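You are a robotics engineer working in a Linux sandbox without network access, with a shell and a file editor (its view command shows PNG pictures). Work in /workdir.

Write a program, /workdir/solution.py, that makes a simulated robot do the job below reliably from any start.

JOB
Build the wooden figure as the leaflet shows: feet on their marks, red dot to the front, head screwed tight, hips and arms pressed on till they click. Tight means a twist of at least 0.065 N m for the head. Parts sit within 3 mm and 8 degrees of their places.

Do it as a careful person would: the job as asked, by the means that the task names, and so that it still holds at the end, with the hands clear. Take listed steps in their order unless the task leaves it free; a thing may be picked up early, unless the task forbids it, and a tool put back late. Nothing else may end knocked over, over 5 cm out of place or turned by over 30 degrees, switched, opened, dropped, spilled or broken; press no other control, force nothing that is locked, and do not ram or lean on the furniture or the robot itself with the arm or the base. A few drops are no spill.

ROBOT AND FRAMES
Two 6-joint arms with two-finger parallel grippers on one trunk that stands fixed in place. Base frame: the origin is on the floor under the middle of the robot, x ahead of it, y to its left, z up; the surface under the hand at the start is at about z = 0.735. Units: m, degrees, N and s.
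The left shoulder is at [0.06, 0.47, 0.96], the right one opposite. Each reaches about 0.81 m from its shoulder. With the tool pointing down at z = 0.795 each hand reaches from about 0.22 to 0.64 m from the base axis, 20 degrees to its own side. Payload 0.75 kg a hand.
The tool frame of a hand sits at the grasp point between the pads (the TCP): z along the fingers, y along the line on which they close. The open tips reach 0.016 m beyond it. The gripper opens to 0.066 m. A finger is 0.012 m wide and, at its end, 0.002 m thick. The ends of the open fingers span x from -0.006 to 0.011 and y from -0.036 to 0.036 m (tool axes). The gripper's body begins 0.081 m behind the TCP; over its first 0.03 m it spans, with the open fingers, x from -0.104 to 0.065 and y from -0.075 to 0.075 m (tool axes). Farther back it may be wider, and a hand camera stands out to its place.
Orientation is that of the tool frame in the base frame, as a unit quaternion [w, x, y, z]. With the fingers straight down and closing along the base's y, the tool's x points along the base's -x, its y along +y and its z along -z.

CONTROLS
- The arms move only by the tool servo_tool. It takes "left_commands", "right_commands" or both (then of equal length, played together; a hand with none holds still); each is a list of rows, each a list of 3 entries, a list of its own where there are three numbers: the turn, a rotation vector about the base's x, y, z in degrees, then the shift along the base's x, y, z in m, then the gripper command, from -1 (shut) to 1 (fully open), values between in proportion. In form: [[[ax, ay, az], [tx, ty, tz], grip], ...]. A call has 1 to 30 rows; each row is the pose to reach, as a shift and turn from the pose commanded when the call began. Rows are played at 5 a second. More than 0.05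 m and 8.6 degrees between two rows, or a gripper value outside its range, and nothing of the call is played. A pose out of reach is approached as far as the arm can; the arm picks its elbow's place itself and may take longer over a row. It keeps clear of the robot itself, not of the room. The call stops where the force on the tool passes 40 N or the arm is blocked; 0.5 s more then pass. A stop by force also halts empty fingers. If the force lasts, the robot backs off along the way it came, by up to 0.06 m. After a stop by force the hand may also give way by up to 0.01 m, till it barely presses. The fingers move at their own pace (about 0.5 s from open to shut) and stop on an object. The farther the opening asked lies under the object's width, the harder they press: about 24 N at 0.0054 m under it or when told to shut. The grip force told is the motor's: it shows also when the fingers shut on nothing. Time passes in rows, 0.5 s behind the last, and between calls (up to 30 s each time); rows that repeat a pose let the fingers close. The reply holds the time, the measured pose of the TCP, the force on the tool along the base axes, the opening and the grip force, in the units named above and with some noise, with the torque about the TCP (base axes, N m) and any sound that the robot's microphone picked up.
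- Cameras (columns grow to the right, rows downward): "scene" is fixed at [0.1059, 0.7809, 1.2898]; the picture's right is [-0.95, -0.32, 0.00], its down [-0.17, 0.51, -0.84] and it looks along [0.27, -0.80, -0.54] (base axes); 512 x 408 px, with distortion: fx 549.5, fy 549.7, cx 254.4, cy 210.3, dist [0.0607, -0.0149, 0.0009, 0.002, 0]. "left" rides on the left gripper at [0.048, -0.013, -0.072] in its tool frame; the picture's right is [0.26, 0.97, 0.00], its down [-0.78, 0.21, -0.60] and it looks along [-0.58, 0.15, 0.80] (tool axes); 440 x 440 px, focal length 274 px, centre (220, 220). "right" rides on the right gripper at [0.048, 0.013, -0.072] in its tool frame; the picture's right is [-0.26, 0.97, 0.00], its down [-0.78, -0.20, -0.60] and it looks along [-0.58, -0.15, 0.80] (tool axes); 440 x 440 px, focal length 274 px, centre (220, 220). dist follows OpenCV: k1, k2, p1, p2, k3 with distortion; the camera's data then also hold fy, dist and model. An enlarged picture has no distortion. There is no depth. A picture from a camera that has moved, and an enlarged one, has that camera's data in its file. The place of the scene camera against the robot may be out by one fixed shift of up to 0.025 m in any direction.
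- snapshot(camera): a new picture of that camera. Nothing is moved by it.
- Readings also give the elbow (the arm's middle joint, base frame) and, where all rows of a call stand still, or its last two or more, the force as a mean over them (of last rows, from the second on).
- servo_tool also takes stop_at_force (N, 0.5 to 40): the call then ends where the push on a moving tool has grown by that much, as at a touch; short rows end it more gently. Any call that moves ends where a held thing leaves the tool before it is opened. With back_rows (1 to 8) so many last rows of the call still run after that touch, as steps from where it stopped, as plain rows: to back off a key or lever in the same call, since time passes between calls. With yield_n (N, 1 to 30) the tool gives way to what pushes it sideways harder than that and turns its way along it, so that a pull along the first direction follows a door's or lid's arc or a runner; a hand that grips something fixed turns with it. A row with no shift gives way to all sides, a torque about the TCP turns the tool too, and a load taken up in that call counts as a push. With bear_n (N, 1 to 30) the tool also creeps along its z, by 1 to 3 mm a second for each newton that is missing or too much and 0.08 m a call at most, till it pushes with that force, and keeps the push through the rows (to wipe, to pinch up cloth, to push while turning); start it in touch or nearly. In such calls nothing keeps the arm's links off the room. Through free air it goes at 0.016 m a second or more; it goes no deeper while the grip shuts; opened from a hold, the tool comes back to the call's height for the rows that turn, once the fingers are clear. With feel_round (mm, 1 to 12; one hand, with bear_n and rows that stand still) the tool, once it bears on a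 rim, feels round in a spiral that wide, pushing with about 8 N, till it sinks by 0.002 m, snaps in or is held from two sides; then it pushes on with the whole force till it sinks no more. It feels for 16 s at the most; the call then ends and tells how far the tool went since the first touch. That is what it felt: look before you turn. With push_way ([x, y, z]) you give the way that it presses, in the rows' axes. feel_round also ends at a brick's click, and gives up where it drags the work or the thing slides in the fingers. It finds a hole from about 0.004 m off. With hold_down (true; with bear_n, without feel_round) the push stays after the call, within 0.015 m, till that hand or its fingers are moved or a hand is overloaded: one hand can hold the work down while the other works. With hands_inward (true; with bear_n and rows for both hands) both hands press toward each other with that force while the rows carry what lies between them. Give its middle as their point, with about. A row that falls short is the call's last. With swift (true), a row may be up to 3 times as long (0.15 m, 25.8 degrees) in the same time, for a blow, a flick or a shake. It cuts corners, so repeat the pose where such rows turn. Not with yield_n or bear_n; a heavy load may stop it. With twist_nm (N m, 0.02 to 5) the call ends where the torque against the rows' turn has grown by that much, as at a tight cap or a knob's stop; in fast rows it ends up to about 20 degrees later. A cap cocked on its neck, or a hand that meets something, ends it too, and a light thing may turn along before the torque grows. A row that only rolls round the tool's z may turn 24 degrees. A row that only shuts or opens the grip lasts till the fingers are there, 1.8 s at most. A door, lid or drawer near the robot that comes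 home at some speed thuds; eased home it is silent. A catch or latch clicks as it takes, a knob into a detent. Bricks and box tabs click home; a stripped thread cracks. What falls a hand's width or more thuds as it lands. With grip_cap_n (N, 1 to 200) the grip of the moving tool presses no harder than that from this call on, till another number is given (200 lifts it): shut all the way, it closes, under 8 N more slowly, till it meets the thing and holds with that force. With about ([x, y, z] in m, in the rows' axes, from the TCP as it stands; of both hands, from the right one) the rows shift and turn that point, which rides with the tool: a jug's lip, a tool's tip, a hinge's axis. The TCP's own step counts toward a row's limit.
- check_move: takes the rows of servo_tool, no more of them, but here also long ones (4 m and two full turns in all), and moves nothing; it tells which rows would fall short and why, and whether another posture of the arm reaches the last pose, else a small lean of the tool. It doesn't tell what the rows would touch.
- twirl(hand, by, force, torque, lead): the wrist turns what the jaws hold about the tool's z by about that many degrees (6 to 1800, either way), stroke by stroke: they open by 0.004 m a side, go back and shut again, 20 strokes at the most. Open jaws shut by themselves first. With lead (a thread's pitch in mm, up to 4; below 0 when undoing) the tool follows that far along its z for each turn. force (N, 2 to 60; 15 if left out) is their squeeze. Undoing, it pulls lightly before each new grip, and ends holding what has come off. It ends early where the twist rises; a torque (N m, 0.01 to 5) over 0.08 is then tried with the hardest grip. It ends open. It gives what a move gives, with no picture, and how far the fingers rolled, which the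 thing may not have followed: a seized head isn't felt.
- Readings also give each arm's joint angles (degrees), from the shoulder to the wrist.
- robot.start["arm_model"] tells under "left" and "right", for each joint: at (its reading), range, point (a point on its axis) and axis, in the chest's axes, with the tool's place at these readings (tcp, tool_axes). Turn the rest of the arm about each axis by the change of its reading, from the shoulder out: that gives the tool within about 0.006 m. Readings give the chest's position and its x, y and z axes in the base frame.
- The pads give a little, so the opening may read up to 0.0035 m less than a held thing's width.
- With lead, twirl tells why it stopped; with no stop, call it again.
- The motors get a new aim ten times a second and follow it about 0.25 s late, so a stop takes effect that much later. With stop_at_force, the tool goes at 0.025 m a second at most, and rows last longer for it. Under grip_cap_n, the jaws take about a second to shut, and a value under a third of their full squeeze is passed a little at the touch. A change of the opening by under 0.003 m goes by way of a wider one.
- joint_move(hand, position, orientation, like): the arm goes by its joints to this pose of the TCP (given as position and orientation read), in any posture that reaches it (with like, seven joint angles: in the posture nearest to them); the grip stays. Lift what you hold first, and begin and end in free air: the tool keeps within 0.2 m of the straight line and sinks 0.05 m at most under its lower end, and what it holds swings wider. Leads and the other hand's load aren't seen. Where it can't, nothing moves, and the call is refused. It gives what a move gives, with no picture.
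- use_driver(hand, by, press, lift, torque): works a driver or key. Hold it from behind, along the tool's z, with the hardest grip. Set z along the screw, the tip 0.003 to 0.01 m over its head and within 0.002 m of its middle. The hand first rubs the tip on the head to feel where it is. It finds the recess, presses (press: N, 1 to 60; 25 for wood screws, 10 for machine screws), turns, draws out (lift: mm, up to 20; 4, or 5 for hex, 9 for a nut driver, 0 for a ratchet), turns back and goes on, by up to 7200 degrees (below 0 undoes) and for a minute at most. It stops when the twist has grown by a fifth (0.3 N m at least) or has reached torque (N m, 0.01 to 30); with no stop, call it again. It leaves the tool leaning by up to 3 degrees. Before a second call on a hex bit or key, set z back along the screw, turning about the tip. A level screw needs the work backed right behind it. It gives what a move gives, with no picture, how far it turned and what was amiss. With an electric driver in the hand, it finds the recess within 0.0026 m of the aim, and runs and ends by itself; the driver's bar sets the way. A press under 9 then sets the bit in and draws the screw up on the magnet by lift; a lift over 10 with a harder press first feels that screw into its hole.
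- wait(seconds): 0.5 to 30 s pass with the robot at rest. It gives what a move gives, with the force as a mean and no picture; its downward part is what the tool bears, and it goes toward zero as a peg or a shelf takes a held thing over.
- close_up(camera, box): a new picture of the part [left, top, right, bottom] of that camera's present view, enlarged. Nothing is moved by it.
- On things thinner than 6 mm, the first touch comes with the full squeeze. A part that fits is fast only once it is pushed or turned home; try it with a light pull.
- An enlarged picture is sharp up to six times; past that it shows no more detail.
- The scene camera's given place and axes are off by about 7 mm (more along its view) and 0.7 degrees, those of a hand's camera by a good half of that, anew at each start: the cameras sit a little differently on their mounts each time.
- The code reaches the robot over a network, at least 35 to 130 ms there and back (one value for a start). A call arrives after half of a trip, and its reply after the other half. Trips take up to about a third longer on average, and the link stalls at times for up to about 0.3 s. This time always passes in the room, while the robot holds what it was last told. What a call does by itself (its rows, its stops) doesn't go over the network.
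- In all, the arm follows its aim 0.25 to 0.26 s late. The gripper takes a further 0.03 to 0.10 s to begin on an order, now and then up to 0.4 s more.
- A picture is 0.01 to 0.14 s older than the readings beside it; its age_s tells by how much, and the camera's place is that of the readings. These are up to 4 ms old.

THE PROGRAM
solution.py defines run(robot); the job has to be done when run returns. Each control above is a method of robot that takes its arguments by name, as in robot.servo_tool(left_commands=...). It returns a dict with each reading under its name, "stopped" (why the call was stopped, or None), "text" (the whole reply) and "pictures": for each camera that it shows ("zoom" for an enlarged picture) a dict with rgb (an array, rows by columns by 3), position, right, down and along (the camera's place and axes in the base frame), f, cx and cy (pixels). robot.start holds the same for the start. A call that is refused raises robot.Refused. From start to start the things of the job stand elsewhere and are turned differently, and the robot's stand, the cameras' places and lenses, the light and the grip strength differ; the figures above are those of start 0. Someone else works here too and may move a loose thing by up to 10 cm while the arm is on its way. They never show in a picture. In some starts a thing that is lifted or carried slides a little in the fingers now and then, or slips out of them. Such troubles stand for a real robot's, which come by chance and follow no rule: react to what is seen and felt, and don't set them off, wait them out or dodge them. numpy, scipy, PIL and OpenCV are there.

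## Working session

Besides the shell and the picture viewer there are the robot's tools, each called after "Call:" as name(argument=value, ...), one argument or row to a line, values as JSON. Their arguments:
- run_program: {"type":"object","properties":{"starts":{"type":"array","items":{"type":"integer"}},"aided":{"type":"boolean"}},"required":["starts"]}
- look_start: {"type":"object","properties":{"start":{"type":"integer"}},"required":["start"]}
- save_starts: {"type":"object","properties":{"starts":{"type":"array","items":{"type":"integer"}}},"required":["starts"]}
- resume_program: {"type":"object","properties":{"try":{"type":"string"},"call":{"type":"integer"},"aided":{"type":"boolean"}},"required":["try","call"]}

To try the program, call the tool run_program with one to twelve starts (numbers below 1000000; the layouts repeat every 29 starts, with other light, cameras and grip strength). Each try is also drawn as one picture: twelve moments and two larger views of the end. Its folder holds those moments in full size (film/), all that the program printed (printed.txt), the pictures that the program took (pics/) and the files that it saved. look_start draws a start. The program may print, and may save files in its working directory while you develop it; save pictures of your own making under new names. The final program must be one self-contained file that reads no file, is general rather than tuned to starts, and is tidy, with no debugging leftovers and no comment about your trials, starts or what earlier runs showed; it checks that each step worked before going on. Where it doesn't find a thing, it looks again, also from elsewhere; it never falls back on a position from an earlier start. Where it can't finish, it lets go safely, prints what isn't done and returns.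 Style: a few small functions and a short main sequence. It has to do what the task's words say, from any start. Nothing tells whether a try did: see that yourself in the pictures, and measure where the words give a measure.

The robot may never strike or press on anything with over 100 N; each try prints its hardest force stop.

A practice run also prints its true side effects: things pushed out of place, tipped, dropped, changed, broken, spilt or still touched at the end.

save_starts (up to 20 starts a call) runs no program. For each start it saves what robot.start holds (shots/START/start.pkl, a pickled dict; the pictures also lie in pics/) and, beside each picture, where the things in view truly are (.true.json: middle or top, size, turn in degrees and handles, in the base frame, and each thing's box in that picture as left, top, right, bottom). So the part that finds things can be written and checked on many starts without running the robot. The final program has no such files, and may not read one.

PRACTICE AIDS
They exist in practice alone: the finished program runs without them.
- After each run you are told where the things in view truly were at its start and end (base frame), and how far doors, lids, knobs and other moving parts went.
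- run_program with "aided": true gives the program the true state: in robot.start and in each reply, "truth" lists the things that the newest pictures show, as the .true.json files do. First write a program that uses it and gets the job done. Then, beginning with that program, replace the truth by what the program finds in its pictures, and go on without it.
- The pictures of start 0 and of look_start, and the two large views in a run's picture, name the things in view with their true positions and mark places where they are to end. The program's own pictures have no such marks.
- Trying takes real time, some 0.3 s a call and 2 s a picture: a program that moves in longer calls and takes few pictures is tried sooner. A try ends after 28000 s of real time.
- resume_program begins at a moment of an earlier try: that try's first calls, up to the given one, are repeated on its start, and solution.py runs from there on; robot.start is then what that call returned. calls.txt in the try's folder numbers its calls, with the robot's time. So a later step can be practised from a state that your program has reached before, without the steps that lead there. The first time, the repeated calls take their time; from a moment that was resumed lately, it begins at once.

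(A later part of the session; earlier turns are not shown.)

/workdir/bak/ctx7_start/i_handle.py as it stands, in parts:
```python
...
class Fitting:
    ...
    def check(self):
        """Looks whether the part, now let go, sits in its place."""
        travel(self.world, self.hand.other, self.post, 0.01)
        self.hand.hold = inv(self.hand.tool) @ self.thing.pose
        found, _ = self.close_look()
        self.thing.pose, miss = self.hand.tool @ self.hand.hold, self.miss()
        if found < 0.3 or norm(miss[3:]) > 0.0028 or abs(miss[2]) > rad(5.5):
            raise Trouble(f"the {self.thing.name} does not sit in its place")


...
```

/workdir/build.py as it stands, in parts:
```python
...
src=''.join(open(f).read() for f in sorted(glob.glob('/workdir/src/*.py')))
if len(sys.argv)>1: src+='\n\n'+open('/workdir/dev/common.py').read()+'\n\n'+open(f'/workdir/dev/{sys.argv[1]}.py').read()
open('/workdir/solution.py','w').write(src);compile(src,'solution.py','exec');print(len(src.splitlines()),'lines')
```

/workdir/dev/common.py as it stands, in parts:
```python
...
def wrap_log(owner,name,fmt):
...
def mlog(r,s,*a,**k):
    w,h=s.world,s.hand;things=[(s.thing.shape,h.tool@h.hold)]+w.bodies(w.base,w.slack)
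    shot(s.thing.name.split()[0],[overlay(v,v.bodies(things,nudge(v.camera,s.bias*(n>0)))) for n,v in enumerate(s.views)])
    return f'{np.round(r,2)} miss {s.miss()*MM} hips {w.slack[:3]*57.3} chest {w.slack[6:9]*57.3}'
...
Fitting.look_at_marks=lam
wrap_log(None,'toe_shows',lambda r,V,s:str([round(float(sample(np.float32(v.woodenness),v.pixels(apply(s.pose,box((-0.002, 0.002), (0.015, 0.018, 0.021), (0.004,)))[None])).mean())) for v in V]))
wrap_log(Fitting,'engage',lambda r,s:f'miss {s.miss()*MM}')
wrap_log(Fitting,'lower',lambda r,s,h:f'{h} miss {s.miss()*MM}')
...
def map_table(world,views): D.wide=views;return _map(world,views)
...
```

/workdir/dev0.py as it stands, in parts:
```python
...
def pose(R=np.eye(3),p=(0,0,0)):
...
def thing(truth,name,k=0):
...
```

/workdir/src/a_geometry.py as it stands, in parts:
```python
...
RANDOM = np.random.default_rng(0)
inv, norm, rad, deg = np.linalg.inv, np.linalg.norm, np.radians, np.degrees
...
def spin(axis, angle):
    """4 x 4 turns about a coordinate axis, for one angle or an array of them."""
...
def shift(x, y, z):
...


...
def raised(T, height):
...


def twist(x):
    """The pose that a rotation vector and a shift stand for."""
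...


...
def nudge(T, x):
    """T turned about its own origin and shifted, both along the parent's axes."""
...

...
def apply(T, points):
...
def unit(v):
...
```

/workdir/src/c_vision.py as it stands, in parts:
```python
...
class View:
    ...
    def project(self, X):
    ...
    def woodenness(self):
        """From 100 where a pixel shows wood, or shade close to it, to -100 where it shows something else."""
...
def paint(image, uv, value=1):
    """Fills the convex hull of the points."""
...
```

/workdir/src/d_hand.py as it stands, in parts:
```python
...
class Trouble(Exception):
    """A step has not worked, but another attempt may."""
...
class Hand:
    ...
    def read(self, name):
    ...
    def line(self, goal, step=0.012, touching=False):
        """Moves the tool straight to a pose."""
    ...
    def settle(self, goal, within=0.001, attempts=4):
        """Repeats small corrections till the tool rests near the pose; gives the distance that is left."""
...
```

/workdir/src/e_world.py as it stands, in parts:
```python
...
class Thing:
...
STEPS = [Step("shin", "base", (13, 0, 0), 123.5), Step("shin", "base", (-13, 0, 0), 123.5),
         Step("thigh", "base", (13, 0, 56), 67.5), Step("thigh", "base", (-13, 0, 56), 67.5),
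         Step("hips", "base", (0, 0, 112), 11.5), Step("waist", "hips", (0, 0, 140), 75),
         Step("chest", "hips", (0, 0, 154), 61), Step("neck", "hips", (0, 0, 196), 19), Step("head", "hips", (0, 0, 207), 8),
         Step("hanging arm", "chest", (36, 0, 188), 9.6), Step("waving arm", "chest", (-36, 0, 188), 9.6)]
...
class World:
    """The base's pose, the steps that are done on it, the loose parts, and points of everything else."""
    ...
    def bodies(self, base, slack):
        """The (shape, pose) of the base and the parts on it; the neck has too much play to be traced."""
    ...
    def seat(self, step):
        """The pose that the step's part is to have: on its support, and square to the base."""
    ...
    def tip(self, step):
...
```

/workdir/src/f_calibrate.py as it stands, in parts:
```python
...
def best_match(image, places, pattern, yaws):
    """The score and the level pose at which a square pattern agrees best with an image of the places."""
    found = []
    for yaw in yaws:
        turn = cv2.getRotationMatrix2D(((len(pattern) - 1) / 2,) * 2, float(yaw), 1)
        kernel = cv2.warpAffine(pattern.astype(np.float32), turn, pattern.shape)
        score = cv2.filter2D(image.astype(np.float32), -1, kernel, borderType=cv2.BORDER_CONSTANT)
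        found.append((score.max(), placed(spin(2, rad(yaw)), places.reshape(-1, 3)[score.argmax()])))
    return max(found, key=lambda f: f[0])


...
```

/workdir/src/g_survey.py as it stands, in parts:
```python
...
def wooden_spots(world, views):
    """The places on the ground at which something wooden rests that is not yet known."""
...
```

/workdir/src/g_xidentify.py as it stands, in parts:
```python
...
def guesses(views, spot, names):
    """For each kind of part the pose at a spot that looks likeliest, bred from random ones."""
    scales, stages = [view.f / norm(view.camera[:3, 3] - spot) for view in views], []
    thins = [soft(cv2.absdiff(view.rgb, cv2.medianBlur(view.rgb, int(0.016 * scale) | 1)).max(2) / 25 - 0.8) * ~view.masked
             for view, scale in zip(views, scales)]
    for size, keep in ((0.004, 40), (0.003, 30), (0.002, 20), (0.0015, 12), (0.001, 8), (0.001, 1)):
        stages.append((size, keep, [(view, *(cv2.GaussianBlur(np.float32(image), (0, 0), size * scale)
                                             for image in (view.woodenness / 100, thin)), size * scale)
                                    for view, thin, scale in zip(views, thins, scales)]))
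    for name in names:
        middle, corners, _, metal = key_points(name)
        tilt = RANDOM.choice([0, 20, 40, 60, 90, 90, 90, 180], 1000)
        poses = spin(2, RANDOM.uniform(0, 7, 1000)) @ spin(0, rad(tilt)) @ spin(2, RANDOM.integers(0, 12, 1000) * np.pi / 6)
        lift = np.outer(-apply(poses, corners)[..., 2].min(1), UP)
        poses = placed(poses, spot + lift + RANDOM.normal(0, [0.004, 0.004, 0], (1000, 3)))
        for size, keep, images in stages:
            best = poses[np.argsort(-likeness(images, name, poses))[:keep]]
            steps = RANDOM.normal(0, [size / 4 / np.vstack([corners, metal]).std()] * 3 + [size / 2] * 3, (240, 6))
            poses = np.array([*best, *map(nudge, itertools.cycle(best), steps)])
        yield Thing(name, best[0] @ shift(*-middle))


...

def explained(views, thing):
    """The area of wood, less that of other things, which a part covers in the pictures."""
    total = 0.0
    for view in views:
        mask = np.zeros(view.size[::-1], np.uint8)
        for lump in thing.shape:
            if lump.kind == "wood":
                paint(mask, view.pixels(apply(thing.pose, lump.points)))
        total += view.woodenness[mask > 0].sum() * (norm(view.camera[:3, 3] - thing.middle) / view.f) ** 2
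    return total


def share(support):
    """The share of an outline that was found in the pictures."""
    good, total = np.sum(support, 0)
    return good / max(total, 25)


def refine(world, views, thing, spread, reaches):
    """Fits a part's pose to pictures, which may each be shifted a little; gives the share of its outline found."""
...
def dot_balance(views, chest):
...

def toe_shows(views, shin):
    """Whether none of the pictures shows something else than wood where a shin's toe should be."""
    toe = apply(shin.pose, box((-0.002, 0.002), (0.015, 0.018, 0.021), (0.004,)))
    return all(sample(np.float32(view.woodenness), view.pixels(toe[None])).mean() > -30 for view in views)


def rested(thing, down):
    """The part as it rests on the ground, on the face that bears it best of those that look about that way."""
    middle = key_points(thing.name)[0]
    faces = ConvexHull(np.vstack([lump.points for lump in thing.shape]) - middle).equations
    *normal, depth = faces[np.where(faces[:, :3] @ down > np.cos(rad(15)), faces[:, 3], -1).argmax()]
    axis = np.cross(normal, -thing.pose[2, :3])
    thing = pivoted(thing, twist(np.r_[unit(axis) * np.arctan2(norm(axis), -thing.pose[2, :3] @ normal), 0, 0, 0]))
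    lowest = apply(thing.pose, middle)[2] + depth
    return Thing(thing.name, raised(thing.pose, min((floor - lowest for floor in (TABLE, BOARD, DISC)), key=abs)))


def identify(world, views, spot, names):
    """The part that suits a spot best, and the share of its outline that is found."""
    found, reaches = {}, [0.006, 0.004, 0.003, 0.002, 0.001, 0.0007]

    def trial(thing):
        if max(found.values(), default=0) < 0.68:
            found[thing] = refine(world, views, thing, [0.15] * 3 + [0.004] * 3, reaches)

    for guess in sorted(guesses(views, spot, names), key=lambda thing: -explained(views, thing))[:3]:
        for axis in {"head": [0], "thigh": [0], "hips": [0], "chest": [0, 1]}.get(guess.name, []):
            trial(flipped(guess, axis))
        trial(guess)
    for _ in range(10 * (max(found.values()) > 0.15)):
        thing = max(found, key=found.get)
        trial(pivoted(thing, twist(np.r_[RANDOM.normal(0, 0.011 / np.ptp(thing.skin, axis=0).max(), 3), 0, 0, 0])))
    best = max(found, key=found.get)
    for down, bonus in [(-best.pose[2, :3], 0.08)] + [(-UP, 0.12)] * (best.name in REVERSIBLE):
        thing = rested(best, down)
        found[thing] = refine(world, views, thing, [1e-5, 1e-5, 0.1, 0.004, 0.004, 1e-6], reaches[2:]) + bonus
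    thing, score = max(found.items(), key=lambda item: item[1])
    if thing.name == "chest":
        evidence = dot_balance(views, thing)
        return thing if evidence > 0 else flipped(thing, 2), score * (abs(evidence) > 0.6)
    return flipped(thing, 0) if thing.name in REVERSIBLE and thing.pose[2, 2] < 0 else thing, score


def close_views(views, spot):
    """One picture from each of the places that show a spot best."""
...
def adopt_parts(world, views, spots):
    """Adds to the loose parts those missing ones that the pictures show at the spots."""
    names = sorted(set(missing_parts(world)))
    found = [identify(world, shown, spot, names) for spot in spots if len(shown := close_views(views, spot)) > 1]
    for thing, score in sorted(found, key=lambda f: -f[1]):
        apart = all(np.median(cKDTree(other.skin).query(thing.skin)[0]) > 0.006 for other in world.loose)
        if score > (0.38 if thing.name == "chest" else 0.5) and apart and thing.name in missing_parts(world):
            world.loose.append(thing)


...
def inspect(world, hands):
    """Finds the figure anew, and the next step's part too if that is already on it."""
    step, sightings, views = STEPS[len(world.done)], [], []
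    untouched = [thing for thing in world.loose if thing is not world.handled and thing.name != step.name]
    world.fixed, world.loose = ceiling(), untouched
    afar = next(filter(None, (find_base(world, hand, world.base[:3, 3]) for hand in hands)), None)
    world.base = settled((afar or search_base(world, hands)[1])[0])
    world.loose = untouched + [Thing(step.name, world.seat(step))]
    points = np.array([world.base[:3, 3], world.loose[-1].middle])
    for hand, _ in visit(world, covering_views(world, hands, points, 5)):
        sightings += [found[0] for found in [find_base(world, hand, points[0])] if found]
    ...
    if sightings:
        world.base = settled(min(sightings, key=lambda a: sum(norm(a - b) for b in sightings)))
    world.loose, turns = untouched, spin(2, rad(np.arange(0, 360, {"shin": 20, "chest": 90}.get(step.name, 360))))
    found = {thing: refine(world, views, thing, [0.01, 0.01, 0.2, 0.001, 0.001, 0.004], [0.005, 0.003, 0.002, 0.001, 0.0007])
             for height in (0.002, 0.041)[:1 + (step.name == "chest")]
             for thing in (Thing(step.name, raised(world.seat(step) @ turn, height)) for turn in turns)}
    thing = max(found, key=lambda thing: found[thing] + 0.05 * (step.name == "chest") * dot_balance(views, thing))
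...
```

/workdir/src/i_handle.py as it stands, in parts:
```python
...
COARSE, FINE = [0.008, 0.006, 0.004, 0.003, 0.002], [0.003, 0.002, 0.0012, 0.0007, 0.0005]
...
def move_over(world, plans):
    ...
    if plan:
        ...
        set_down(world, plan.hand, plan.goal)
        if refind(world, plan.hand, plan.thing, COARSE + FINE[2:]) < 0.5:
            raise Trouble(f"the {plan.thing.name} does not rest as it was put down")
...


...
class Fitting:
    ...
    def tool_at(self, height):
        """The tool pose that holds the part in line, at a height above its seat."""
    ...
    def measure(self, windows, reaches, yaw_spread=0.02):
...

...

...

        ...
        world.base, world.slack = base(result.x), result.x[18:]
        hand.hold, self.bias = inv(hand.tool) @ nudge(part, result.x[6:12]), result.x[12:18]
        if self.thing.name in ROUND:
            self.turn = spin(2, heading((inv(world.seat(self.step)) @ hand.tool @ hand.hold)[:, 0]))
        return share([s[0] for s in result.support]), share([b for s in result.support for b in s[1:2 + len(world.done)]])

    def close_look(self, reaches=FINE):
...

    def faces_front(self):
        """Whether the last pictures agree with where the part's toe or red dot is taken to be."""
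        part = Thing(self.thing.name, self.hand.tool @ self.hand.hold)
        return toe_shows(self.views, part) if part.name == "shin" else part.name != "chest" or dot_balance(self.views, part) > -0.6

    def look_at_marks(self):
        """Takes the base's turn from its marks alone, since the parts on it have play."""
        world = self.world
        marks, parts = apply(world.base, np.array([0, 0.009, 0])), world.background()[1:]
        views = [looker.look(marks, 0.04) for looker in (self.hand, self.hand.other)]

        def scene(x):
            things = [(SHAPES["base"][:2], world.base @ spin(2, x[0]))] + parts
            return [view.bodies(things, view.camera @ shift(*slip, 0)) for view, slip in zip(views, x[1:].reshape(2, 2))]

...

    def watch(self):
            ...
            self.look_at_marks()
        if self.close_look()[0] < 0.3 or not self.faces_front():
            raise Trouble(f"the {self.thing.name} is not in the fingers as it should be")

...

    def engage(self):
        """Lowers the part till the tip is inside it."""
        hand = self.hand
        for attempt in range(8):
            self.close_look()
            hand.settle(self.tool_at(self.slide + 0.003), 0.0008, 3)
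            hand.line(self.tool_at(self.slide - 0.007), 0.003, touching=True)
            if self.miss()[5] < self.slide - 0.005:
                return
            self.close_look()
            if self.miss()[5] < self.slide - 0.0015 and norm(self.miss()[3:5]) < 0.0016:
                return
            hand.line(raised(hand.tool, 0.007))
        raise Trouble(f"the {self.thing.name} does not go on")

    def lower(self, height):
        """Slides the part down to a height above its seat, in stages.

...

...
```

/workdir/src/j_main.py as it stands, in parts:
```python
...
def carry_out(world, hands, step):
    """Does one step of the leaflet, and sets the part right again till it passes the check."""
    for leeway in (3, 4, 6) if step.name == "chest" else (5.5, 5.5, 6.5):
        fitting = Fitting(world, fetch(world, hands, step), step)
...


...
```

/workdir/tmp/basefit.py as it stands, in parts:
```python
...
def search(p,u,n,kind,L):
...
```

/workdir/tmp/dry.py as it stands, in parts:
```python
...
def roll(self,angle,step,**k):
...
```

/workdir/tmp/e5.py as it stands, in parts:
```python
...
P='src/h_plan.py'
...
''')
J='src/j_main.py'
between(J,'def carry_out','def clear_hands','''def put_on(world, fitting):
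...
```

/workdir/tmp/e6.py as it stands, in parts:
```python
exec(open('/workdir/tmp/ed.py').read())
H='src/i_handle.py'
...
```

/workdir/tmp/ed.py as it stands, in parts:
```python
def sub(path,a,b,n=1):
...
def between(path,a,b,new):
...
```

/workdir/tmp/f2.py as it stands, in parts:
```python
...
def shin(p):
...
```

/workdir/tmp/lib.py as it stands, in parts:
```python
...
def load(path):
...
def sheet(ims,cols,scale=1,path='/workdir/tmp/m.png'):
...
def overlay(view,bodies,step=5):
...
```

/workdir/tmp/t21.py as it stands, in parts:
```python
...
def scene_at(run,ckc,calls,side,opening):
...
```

View /workdir/tmp/m.png

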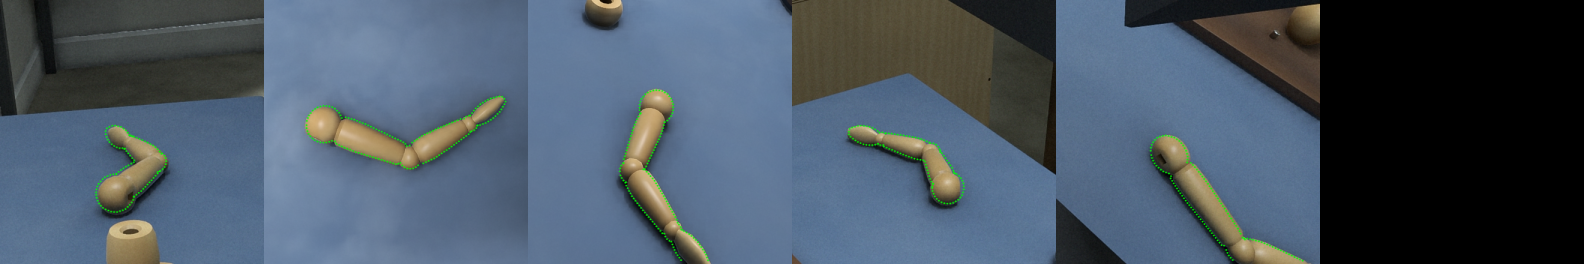

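```bash
cd /workdir; cat > tmp/e1.py <<'EOF'
exec(open('/workdir/tmp/ed.py').read())
X='/workdir/src/g_xidentify.py';I='/workdir/src/i_handle.py'
sub(X,'''        poses = spin(2, RANDOM.uniform(0, 7, 1000)) @ spin(0, rad(tilt)) @ spin(2, RANDOM.integers(0, 12, 1000) * np.pi / 6)
''','''        roll = RANDOM.integers(0, 12, 1000) * 30
        if name.endswith("arm"):
            tilt[200:], roll[200:] = 90, roll[200:] // 180 * 180
        poses = spin(2, RANDOM.uniform(0, 7, 1000)) @ spin(0, rad(tilt)) @ spin(2, rad(roll))
''')
between(X,'def explained(views, thing):','def share(support):','''def explained(views, thing, others=()):
    """The area of wood, less that of other things, which a part covers in the pictures beside some other parts."""
    total = 0.0
    for view in views:
        mask = np.zeros(view.size[::-1], np.uint8)
        for part in (thing, *others):
            for X in (apply(inv(view.camera) @ part.pose, lump.points) for lump in part.shape if lump.kind == "wood"):
                if X[:, 2].min() > 0.01:
                    paint(mask, view.project(X), int(part is thing))
        total += view.woodenness[mask > 0].sum() * (norm(view.camera[:3, 3] - thing.middle) / view.f) ** 2
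    return total


''')
between(X,'def toe_shows(views, shin):','def rested(thing, down):','''def toe_turn(views, shin, others):
    """The turn about its own axis that lays a shin's foot best over the wood in the pictures."""
    return max(rad(np.arange(-180, 180, 5)), key=lambda angle: explained(views, Thing("shin", shin.pose @ spin(2, angle)), others))


''')
EOF
cat tmp/ed.py; python3 tmp/e1.py; sed -n '/^def explained/,/^def share/p' src/g_xidentify.py | tail -8
cat > tmp/t33.py <<'EOF'
exec(open('/workdir/tmp/t21.py').read().split("if __name__")[0])
for run in sorted(glob.glob('/workdir/runs/023_*')):
    run=run.split('/')[-1];L=open(f'/workdir/runs/{run}/log.txt').read().split('\n');side=None;o=[];step=0
    for k,l in enumerate(L):
        m=re.match(r'\[(\d+) .*?\] (.*)',l)
        if not m: continue
        c,t=int(m[1]),m[2]
        if t.startswith('CHECKPOINT step'): step=int(t.split()[1][4:]);ckc=c
        if t.startswith('best_of shin'): side=t.split()[2];side={'left':'right','right':'left'}[side] if 'HANDOVER' in t else side
        if t.startswith('toe_shows'):
            miss=np.array(re.search(r'miss \[(.*?)\]',L[k-1])[1].split(),float);held=miss[5]>50
            w,V=scene_at(run,f'step{step+1}',(c-1,c),side,.016 if held else .025);w.done=STEPS[:step]
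            s=Thing('shin',w.seat(STEPS[step])@twist(miss/[57.3,57.3,57.3,1e3,1e3,1e3]));sh=refine(w,V,s,[.01,.01,.01,.003,.003,.003],[.005]+FINE)
            t0=time.time();oth=w.figure+w.loose;a=toe_turn(V,s,oth);E=[explained(V,Thing('shin',s.pose@spin(2,a+rad(d))),oth)*100 for d in(0,-15,15,180)]
            o.append(f"{'W' if held else 'C'}{step} {deg(a):.0f} ({E[0]-E[1]:.1f} {E[0]-E[2]:.1f} {E[0]-E[3]:.1f})")
    print(run,'%.1fs'%(time.time()-t0),' | '.join(o))
EOF
python3 tmp/t33.py
```

```text
def sub(path,a,b,n=1):
    path='/workdir/'+path;s=open(path).read();assert s.count(a)>=1,(path,a);open(path,'w').write(s.replace(a,b) if n==0 else s.replace(a,b,n))
def between(path,a,b,new):
    path='/workdir/'+path;s=open(path).read();i=s.index(a);j=len(s) if b is None else s.index(b,i+1);open(path,'w').write(s[:i]+new+s[j:])
        for lump in thing.shape:
            if lump.kind == "wood":
                paint(mask, view.pixels(apply(thing.pose, lump.points)))
        total += view.woodenness[mask > 0].sum() * (norm(view.camera[:3, 3] - thing.middle) / view.f) ** 2
    return total


def share(support):Traceback (most recent call last):
  File "/workdir/tmp/e1.py", line 3, in <module>
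    sub(X,'''        poses = spin(2, RANDOM.uniform(0, 7, 1000)) @ spin(0, rad(tilt)) @ spin(2, RANDOM.integers(0, 12, 1000) * np.pi / 6)
    ~~~^^^^^^^^^^^^^^^^^^^^^^^^^^^^^^^^^^^^^^^^^^^^^^^^^^^^^^^^^^^^^^^^^^^^^^^^^^^^^^^^^^^^^^^^^^^^^^^^^^^^^^^^^^^^^^^^^^^^^^^^^^^^^^^^^^
    ''','''        roll = RANDOM.integers(0, 12, 1000) * 30
    ^^^^^^^^^^^^^^^^^^^^^^^^^^^^^^^^^^^^^^^^^^^^^^^^^^^^^^^
    ...<2 lines>...
            poses = spin(2, RANDOM.uniform(0, 7, 1000)) @ spin(0, rad(tilt)) @ spin(2, rad(roll))
            ^^^^^^^^^^^^^^^^^^^^^^^^^^^^^^^^^^^^^^^^^^^^^^^^^^^^^^^^^^^^^^^^^^^^^^^^^^^^^^^^^^^^^
    ''')
    ^^^^
  File "<string>", line 2, in sub
FileNotFoundError: [Errno 2] No such file or directory: '/workdir//workdir/src/g_xidentify.py'
Traceback (most recent call last):
  File "/workdir/tmp/t33.py", line 14, in <module>
    t0=time.time();oth=w.figure+w.loose;a=toe_turn(V,s,oth);E=[explained(V,Thing('shin',s.pose@spin(2,a+rad(d))),oth)*100 for d in(0,-15,15,180)]
                                          ^^^^^^^^
NameError: name 'toe_turn' is not defined. Did you mean: 'tool_turn'?
```

```bash
cd /workdir; sed -i "s#'/workdir/src/#'src/#g" tmp/e1.py; python3 tmp/e1.py; python3 tmp/t33.py
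```

```text
023_start1 0.2s W0 5 (1.5 1.5 3.6) | C0 0 (1.2 1.7 5.8) | W1 0 (1.3 1.0 3.5) | C1 0 (1.3 1.8 4.5)
023_start18 0.2s W0 0 (1.7 1.1 4.1) | C0 0 (1.6 1.9 4.8) | W1 0 (1.1 1.2 4.1) | C1 5 (1.6 2.3 9.7)
023_start19 0.2s W0 0 (0.2 1.0 3.9) | C0 0 (1.4 1.3 7.9) | W1 0 (0.8 0.7 0.7) | C1 0 (2.1 1.6 4.6)
023_start25 0.2s W0 0 (1.5 0.8 4.3) | C0 0 (2.2 2.2 6.1) | W1 0 (1.4 1.2 3.5) | C1 0 (1.6 2.1 4.8)
023_start3 0.2s W0 0 (1.6 1.1 4.6) | C0 0 (1.7 1.1 3.9) | W1 0 (0.6 1.3 3.7) | C1 0 (1.1 1.0 6.3)
023_start4 0.2s W0 5 (1.3 1.3 4.0) | C0 0 (2.3 2.5 6.5) | W1 35 (1.3 1.6 4.9) | C1 30 (1.7 1.9 8.1)
023_start5 0.2s W0 5 (1.2 1.3 4.5) | C0 0 (3.1 2.1 7.0) | W1 0 (1.0 1.5 4.5) | C1 0 (2.1 1.9 7.4)
023_start6 0.2s W0 0 (1.7 1.1 4.8) | C0 0 (1.6 1.0 4.1) | W1 125 (1.3 1.0 3.8) | W1 0 (1.0 1.5 5.1) | C1 0 (2.6 2.3 8.7)
```

```bash
cd /workdir; cat > tmp/t34.py <<'EOF'
import glob,re,sys,collections
R=collections.defaultdict(list)
for f in sorted(sum((glob.glob(f'/workdir/runs/{r}_*/log.txt') for r in sys.argv[1:]),[])):
    n=0
    for l in open(f):
        t=l.split('] ',1)[-1]
        if t.startswith('CHECKPOINT step'): step=int(t.split()[1][4:]);n=0
        if t.startswith('grasp'): n=0
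        if t.startswith('measure'): n+=1
        if t.startswith('engage'): R[step].append(str((n-1)//2))
        if 'does not go on' in t: R[step].append('X')
        if 'check OFF' in t: R[step].append('off')
for s in sorted(R): print(s,' '.join(R[s]))
EOF
python3 tmp/t34.py 021 022 023; grep -h "check OK \(han\|wav\)" runs/02[13]*/log.txt | cut -c1-90 | sed 's/.*check OK//' | awk '{$1=$1};1' | paste - - ; grep -h "^\[.*engage" runs/02[13]*/log.txt | awk '{$1=$2=$3="";print}' | tr -d '[]' | awk '$8<9 && $8>-1 {printf "(%s %s z%s) ",$6,$7,$8}'
```

```text
0 1 1 1 1 1 1 1 1 2 1 1 1 1 1 1 1 1 1 1 1 1
1 1 1 1 1 1 1 1 1 1 1 1 1 1 1 1 1 1 1 1 1 1
2 1 2 1 1 1 1 1 1 1 1 1 1 1 1 1 1 1 1 1 1 1
3 1 1 1 1 1 2 1 1 1 1 1 1 1 1 1 1 1 1 1 1 1
4 2 1 1 1 1 1 1 1 1 1 1 3 1 3 1 1 1 1 1 1 1
5 1 1 1 1 1 1 1 1 1 1 1 1 3 1 1 1 1 1 1 1 1
6 1 1 1 1 1 2 1 1 1 1 1 1 2 1 1 1 1 1 1 1
7 3 1 2 2 1 1 1 1 1 1 1 1 1 1 1 1 1 1 1 1
8 1 1 1 1 1 1 1 1 1 1 2 1 1 1 1 1 1 2
9 1 1 1 1 1 1 1 X 1 1 1 1 1 2 4 1
10 1 1 1 1 1 1 1 2 1 1 1 1 1 1 1
hanging arm miss [-0.92 -0.28 -1.33 0.22 0.06 -0.36] TRUE b	waving arm miss [ 0.24 0.09 -0.54 0.05 0.13 -0.22] TRUE ba
hanging arm miss [-1.37 -0.43 0.14 0.18 -0.18 0.37] TRUE ba	waving arm miss [ 0.05 0.18 0.35 -0.46 -1.39 0.14] TRUE bas
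hanging arm miss [ 0.52 0.04 -0.24 1.17 0.83 -0.15] TRUE bas	waving arm miss [-1.17 0.1 0.71 -0.01 0.21 -0.25] TRUE bas
hanging arm miss [-0.87 -0.19 0. 0.32 0.29 0.27] TRUE bas	waving arm miss [-0.67 0.24 -0.98 -0.01 0.18 -0.18] TRUE base
hanging arm miss [-0.42 0.06 -0.3 0.51 -0.34 -0.01] TRUE base	waving arm miss [-0.09 0.32 0.29 -0.16 -0.77 0.16] TRUE base
hanging arm miss [ 0.65 -0.27 -0.93 -0.08 0.19 0.27] TRUE base	waving arm miss [0.44 0.36 1.5 0.01 0.12 0.35] TRUE base[0.346
hanging arm miss [ 0.64 -0.32 -0.77 -0.16 -0.24 0.14] TRUE bas	waving arm miss [ 0.15 0.21 0.28 -0.25 -0.64 -0.29] TRUE bas
hanging arm miss [-0.58 0.49 0.54 0.76 -0.25 -0.43] TRUE bas	waving arm miss [-1.71 0.39 0.08 0.2 -0.26 0.02] TRUE ba
hanging arm miss [ 0.73 0.07 -0.12 0.13 0.18 0.03] TRUE base	waving arm miss [ 0.17 0.15 0.1 -0.03 0.7 -0.06] TRUE base[
hanging arm miss [ 0.96 0.1 -0.3 0.44 0.73 0.1 ] TRUE base	waving arm miss [-0.63 0.11 1.1 -0.24 -0.28 -0.14] TRUE base
hanging arm miss [ 1.73 -0.9 -0.13 -0.75 0.06 -0.01] TRUE base	waving arm miss [-0.19 0.5 0.28 -0.21 -0.84 -0.48] TRUE base[
hanging arm miss [ 1.09 0.28 0.02 0.44 0.86 -0.23] TRUE base	waving arm miss [-0.37 0.16 0.07 0.27 0.25 0.1 ] TRUE base
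hanging arm miss [ 1.18 -0.41 -0.4 -0.84 -0.16 0.02] TRUE b	waving arm miss [ 0.45 0.49 0.15 -0.14 -0.54 -0.37] TRUE ba
hanging arm miss [ 0.78 0.18 -0.02 0.59 1.06 -1.73] TRUE bas	waving arm miss [ 0.43 0.08 1.2 0.34 0.15 -0.23] TRUE base
(-0.23 -0.81 z4.44) (0.15 -0.13 z6.57) (0.15 -0.26 z3.86) (-1.1 0.17 z4.5) (-0.53 -0.2 z4.71) (-0.41 0.37 z7.23) (-0.51 0.36 z7.59) (-0.57 0.96 z8.9) (-0.61 0.05 z3.92) (-0.52 0.55 z1.67) (-0.37 0.28 z5.3) (0.7 0.05 z7.48) (-0.89 0.79 z7.83) (-0.46 0.23 z4.77) (0.32 -0.11 z4.58) (0.04 -0.14 z2.06) (-0.49 0.52 z7.21) (-0.89 -0.03 z3.71) (0.76 -0.15 z3.37) (0.16 -0.77 z5.19) (0.58 -0.51 z7.5) (0.55 -0.25 z4.68) (-0.37 -0.35 z2.76) (-1.26 -0.89 z1.52) (-0.44 -0.02 z6.84) (0.92 0.23 z3.98) (-1.24 -0.18 z1.86) (0.36 -0.31 z6.95) (0.53 0.46 z4.61) (0.71 0.29 z3.69) (0.48 -0.55 z6.94) (-0.41 0.17 z4.89) (0.31 -0.04 z4.52) (-0.9 -0.15 z7.63) (1.09 0.03 z7.5) (0.08 -0.92 z5.78) (-0.72 -0.49 z3.88) (-0.19 -0.26 z7.6) (-0.19 0.54 z2.8) (-0.36 0.55 z4.83) (-0.41 -0.1 z4.43) (-0.21 0.03 z8.04) (0.28 -0.97 z5.) (0.32 0.04 z3.84) (-0.31 -0.16 z4.12) (-0.26 -0.28 z7.7) (0.18 0.8 z5.31) (0.5 -0.13 z6.32) (-0.28 -0.61 z4.74) (-1.31 -0.81 z7.57) (-0.46 -0.5 z1.73) (-0.72 0.62 z2.42) (-0.57 -0.28 z4.23) (-1.26 -0.46 z7.14) (0.79 0.78 z3.96) 
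```

```bash
cd /workdir; cat > tmp/e2.py <<'EOF'
exec(open('/workdir/tmp/ed.py').read())
X='src/g_xidentify.py';I='src/i_handle.py';M='src/j_main.py'
between(I,'    def faces_front(self):','    def look_at_marks(self):','''    def faces_front(self):
        """Whether the last pictures show the part's toe or red dot where it is taken to be; if not, notes where it is."""
        part, turn = Thing(self.thing.name, self.hand.tool @ self.hand.hold), 0.0
        if part.name == "shin":
            turn = toe_turn(self.views, part, [thing for thing in self.world.figure + self.world.loose if thing is not self.thing])
        elif part.name == "chest" and dot_balance(self.views, part) < -0.6:
            turn = np.pi
        if abs(turn) < rad(12):
            return True
        self.hand.hold = self.hand.hold @ spin(2, turn)
        return False

''')
sub(I,'''        hand.hold, self.bias = inv(hand.tool) @ nudge(part, result.x[6:12]), result.x[12:18]
''','''        hand.hold, self.bias = inv(hand.tool) @ nudge(part, result.x[6:12]), result.x[12:18]
        for view in views[1:]:
            view.camera = nudge(view.camera, self.bias)
''')
between(I,'    def engage(self):','    def lower(self, height):','''    def engage(self):
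        """Lowers the part till the tip is inside it; later tries probe along the watching camera's line of sight."""
        hand, sight = self.hand, unit((self.views[1].camera[:3, 3] - self.world.tip(self.step)) * [1, 1, 0])
        for offset in (0, 0, 1.3, -1.3, 0, 2.3, -2.3, 1.3, -1.3, 0):
            self.close_look()
            aside = shift(*sight * offset / 1000)
            hand.settle(aside @ self.tool_at(self.slide + 0.003), 0.0008, 3)
            hand.line(aside @ self.tool_at(self.slide - 0.007), 0.003, touching=True)
            if self.miss()[5] < self.slide - 0.005:
                return
            self.close_look()
            if self.miss()[5] < self.slide - 0.0015 and norm(self.miss()[3:5]) < 0.0024:
                return
            hand.line(raised(hand.tool, 0.007))
        raise Trouble(f"the {self.thing.name} does not go on")

''')
sub(I,'COARSE + FINE[2:]) < 0.5:','COARSE + FINE[2:]) < 0.42:')
sub(I,'''        if self.close_look()[0] < 0.3 or not self.faces_front():
''','''        found, _ = self.close_look()
        if not self.faces_front() or found < 0.3:
''')
sub(M,'''    for leeway in (3, 4, 6) if step.name == "chest" else (5.5, 5.5, 6.5):''','''    for leeway in {"chest": (3, 4, 6), "shin": (4, 5, 6.5)}.get(step.name, (5.5, 5.5, 6.5)):''')
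between(X,'    world.loose, turns = untouched, spin(','    found = {thing: refine(','''    world.loose, seated = untouched, Thing(step.name, world.seat(step))
    angles = [toe_turn(views, seated, world.figure + untouched)] if step.name == "shin" else [0]
    turns = spin(2, rad([0, 90, 180, 270]) if step.name == "chest" else angles)
''')
sub(X,'raised(world.seat(step) @ turn, height)','raised(seated.pose @ turn, height)')
sub(X,'''    found = [identify(world, shown, spot, names) for spot in spots if len(shown := close_views(views, spot)) > 1]
''','''    found = []
    for spot in spots:
        shown = close_views(views, spot)
        for attempt in range(3 * (len(shown) > 1)):
            found.append(identify(world, shown, spot, names))
            if not 0.25 < found[-1][1] < 0.72 - 0.06 * attempt:
                break
''')
sub(X,'''    thing, score = max(found.items(), key=lambda item: item[1])
''','''    thing, score = max(found.items(), key=lambda item: item[1])
    score -= 0.12 * (thing.name.endswith("arm") and abs(thing.pose[2, 1]) < 0.8)
''')
sub('dev/common.py',"v.bodies(things,nudge(v.camera,s.bias*(n>0)))","v.bodies(things)")
between('dev/common.py',"wrap_log(None,'toe_shows'","wrap_log(Fitting,'engage'","wrap_log(None,'toe_turn',lambda r,*a:f'{deg(r):.0f}')\n")
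EOF
python3 tmp/e2.py; python3 build.py full; (python3 tmp/t12.py runs/023_start5/survey_0160.pkl runs/023_start18/survey_0155.pkl runs/023_start1/survey_0163.pkl runs/023_start3/survey_0161.pkl runs/023_start6/survey_0158.pkl & python3 tmp/t12.py runs/023_start4/survey_0150.pkl runs/023_start19/survey_0167.pkl runs/023_start25/survey_0152.pkl runs/023_start5/survey_0160.pkl runs/023_start6/survey_0281.pkl; wait)
```

```text
2317 lines
023_start4/survey_0150.pkl 25s [(11, 11)] han 91/90, shi 89/88 MISS [] low [(0.61, 'che'), (0.65, 'shi')] rej [(0.67, 'han'), (0.65, 'shi')]
023_start5/survey_0160.pkl 26s [(13, 11)] che 81/81, han 91/90, hip 17/17 MISS [] low [(0.48, 'che'), (0.68, 'han')] rej [(0.67, 'han'), (0.48, 'che')]
023_start18/survey_0155.pkl 20s [(12, 10), (1, 10), (1, 11)] han 91/90, hip 48/47 MISS [] low [(0.67, 'han'), (0.78, 'hip')] rej [(0.86, 'shi'), (0.65, 'han')]
023_start19/survey_0167.pkl 37s [(13, 11)] han 91/90, shi 87/88, shi 87/88 MISS [] low [(0.65, 'che'), (0.67, 'shi')] rej [(0.68, 'shi'), (0.66, 'shi')]
023_start1/survey_0163.pkl 23s [(12, 11)] han 91/90, thi 84/84 MISS [] low [(0.65, 'hip'), (0.72, 'shi')] rej [(0.65, 'hip'), (0.65, 'hip')]
023_start25/survey_0152.pkl 23s [(11, 10), (3, 11)] han 91/90 MISS [] low [(0.66, 'wav'), (0.69, 'han')] rej [(0.71, 'che'), (0.69, 'han')]
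023_start3/survey_0161.pkl 30s [(13, 11)] han 91/90, shi 89/88, wai 0/180 MISS [] low [(0.66, 'shi'), (0.71, 'wav')] rej [(0.7, 'wav'), (0.65, 'shi')]
023_start5/survey_0160.pkl 30s [(13, 11)] che 81/81, han 91/90, hip 17/17 MISS [] low [(0.48, 'che'), (0.68, 'han')] rej [(0.68, 'han'), (0.47, 'che')]
023_start6/survey_0158.pkl 28s [(12, 11)] shi 87/87 MISS [] low [(0.53, 'che'), (0.7, 'han')] rej [(0.71, 'wav'), (0.7, 'han')]
023_start6/survey_0281.pkl 30s [(15, 3), (9, 3), (9, 3)] shi 111/87 MISS ['shin', 'thigh', 'thigh', 'waist', 'chest', 'neck', 'head', 'hanging arm'] low [(0.56, 'shi'), (0.81, 'wav')] rej [(0.76, 'wav'), (0.38, 'wai')]
```

```bash
cd /workdir; cat > tmp/t32.py <<'EOF'
exec(open('/workdir/tmp/lib.py').read())
import time
path,name=sys.argv[1:3]
V,truth=load(path);w=World();P=pickle.load(open(path,'rb'));w.base=P[2];w.done=STEPS[:P[3]] if len(P)>3 else []
wide=[v for v in V if v.f<280];close=[v for v in V if v.f>=280]
map_table(w,wide);S=wooden_spots(w,wide);ims=[]
for t in [t for t in truth if name in t['name'] and t['tilt']>5]:
  print(t['centre'],t['tilt'],t['yaw'])
  for spot in S:
    if norm(spot[:2]-t['centre'][:2])<.04:
        C=close_views(close,spot)
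        if len(C)<2: continue
        for rep in range(4):
            th,sc=identify(w,C,spot,[name]);print(spot,len(C),th.name,round(sc,2),th.middle,deg(np.arccos(th.pose[2,2])),th.pose[2,1],explained(C,th))
        ims+=[overlay(v,v.bodies([(th.shape,th.pose)])) for v in C]
sheet(ims,6,.6)
EOF
python3 tmp/t32.py runs/023_start6/survey_0281.pkl shin
```

```text
[0.406, 0.163, 0.754] 87 -2.0
[0.41 0.17 0.73] 6 shin 0.55 [0.41 0.17 0.76] 110.56503713189886 0.9341734305335435 0.31214787105909775
[0.41 0.17 0.73] 6 shin 0.56 [0.41 0.17 0.76] 110.66902164550831 0.9332989009407994 0.3120333070478622
[0.41 0.17 0.73] 6 shin 0.55 [0.41 0.17 0.76] 110.7251184277617 0.9324480076999242 0.31152423880946795
[0.41 0.17 0.73] 6 shin 0.55 [0.41 0.17 0.76] 110.69949500469086 0.9332964206149788 0.3110661396006488
[0.405, 0.17, 0.761] 68 -4.0
[0.41 0.17 0.73] 6 shin 0.56 [0.41 0.17 0.76] 110.54978134547997 0.9339685431480516 0.3121187002745252
[0.41 0.17 0.73] 6 shin 0.56 [0.41 0.17 0.76] 110.63000633851507 0.9341047670455107 0.3108679984515484
[0.41 0.17 0.73] 6 shin 0.73 [0.41 0.17 0.75] 111.43730903585484 -0.9300365527366502 0.5050526751516708
[0.41 0.17 0.73] 6 shin 0.55 [0.41 0.17 0.76] 110.55156390655411 0.9342236723053541 0.3127519046164484
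[0.406, 0.169, 0.744] 111 -2.0
[0.41 0.17 0.73] 6 shin 0.56 [0.41 0.17 0.76] 110.64118547333274 0.9333491020559204 0.3125404748452125
[0.41 0.17 0.73] 6 shin 0.73 [0.41 0.17 0.75] 111.41414361486956 -0.9303288631423738 0.505015743644122
[0.41 0.17 0.73] 6 shin 0.55 [0.41 0.17 0.76] 110.60738206487538 0.9339712509846178 0.31249708350165606
[0.41 0.17 0.73] 6 shin 0.56 [0.41 0.17 0.76] 110.59413376720981 0.9339632096739653 0.3115803583085427
```

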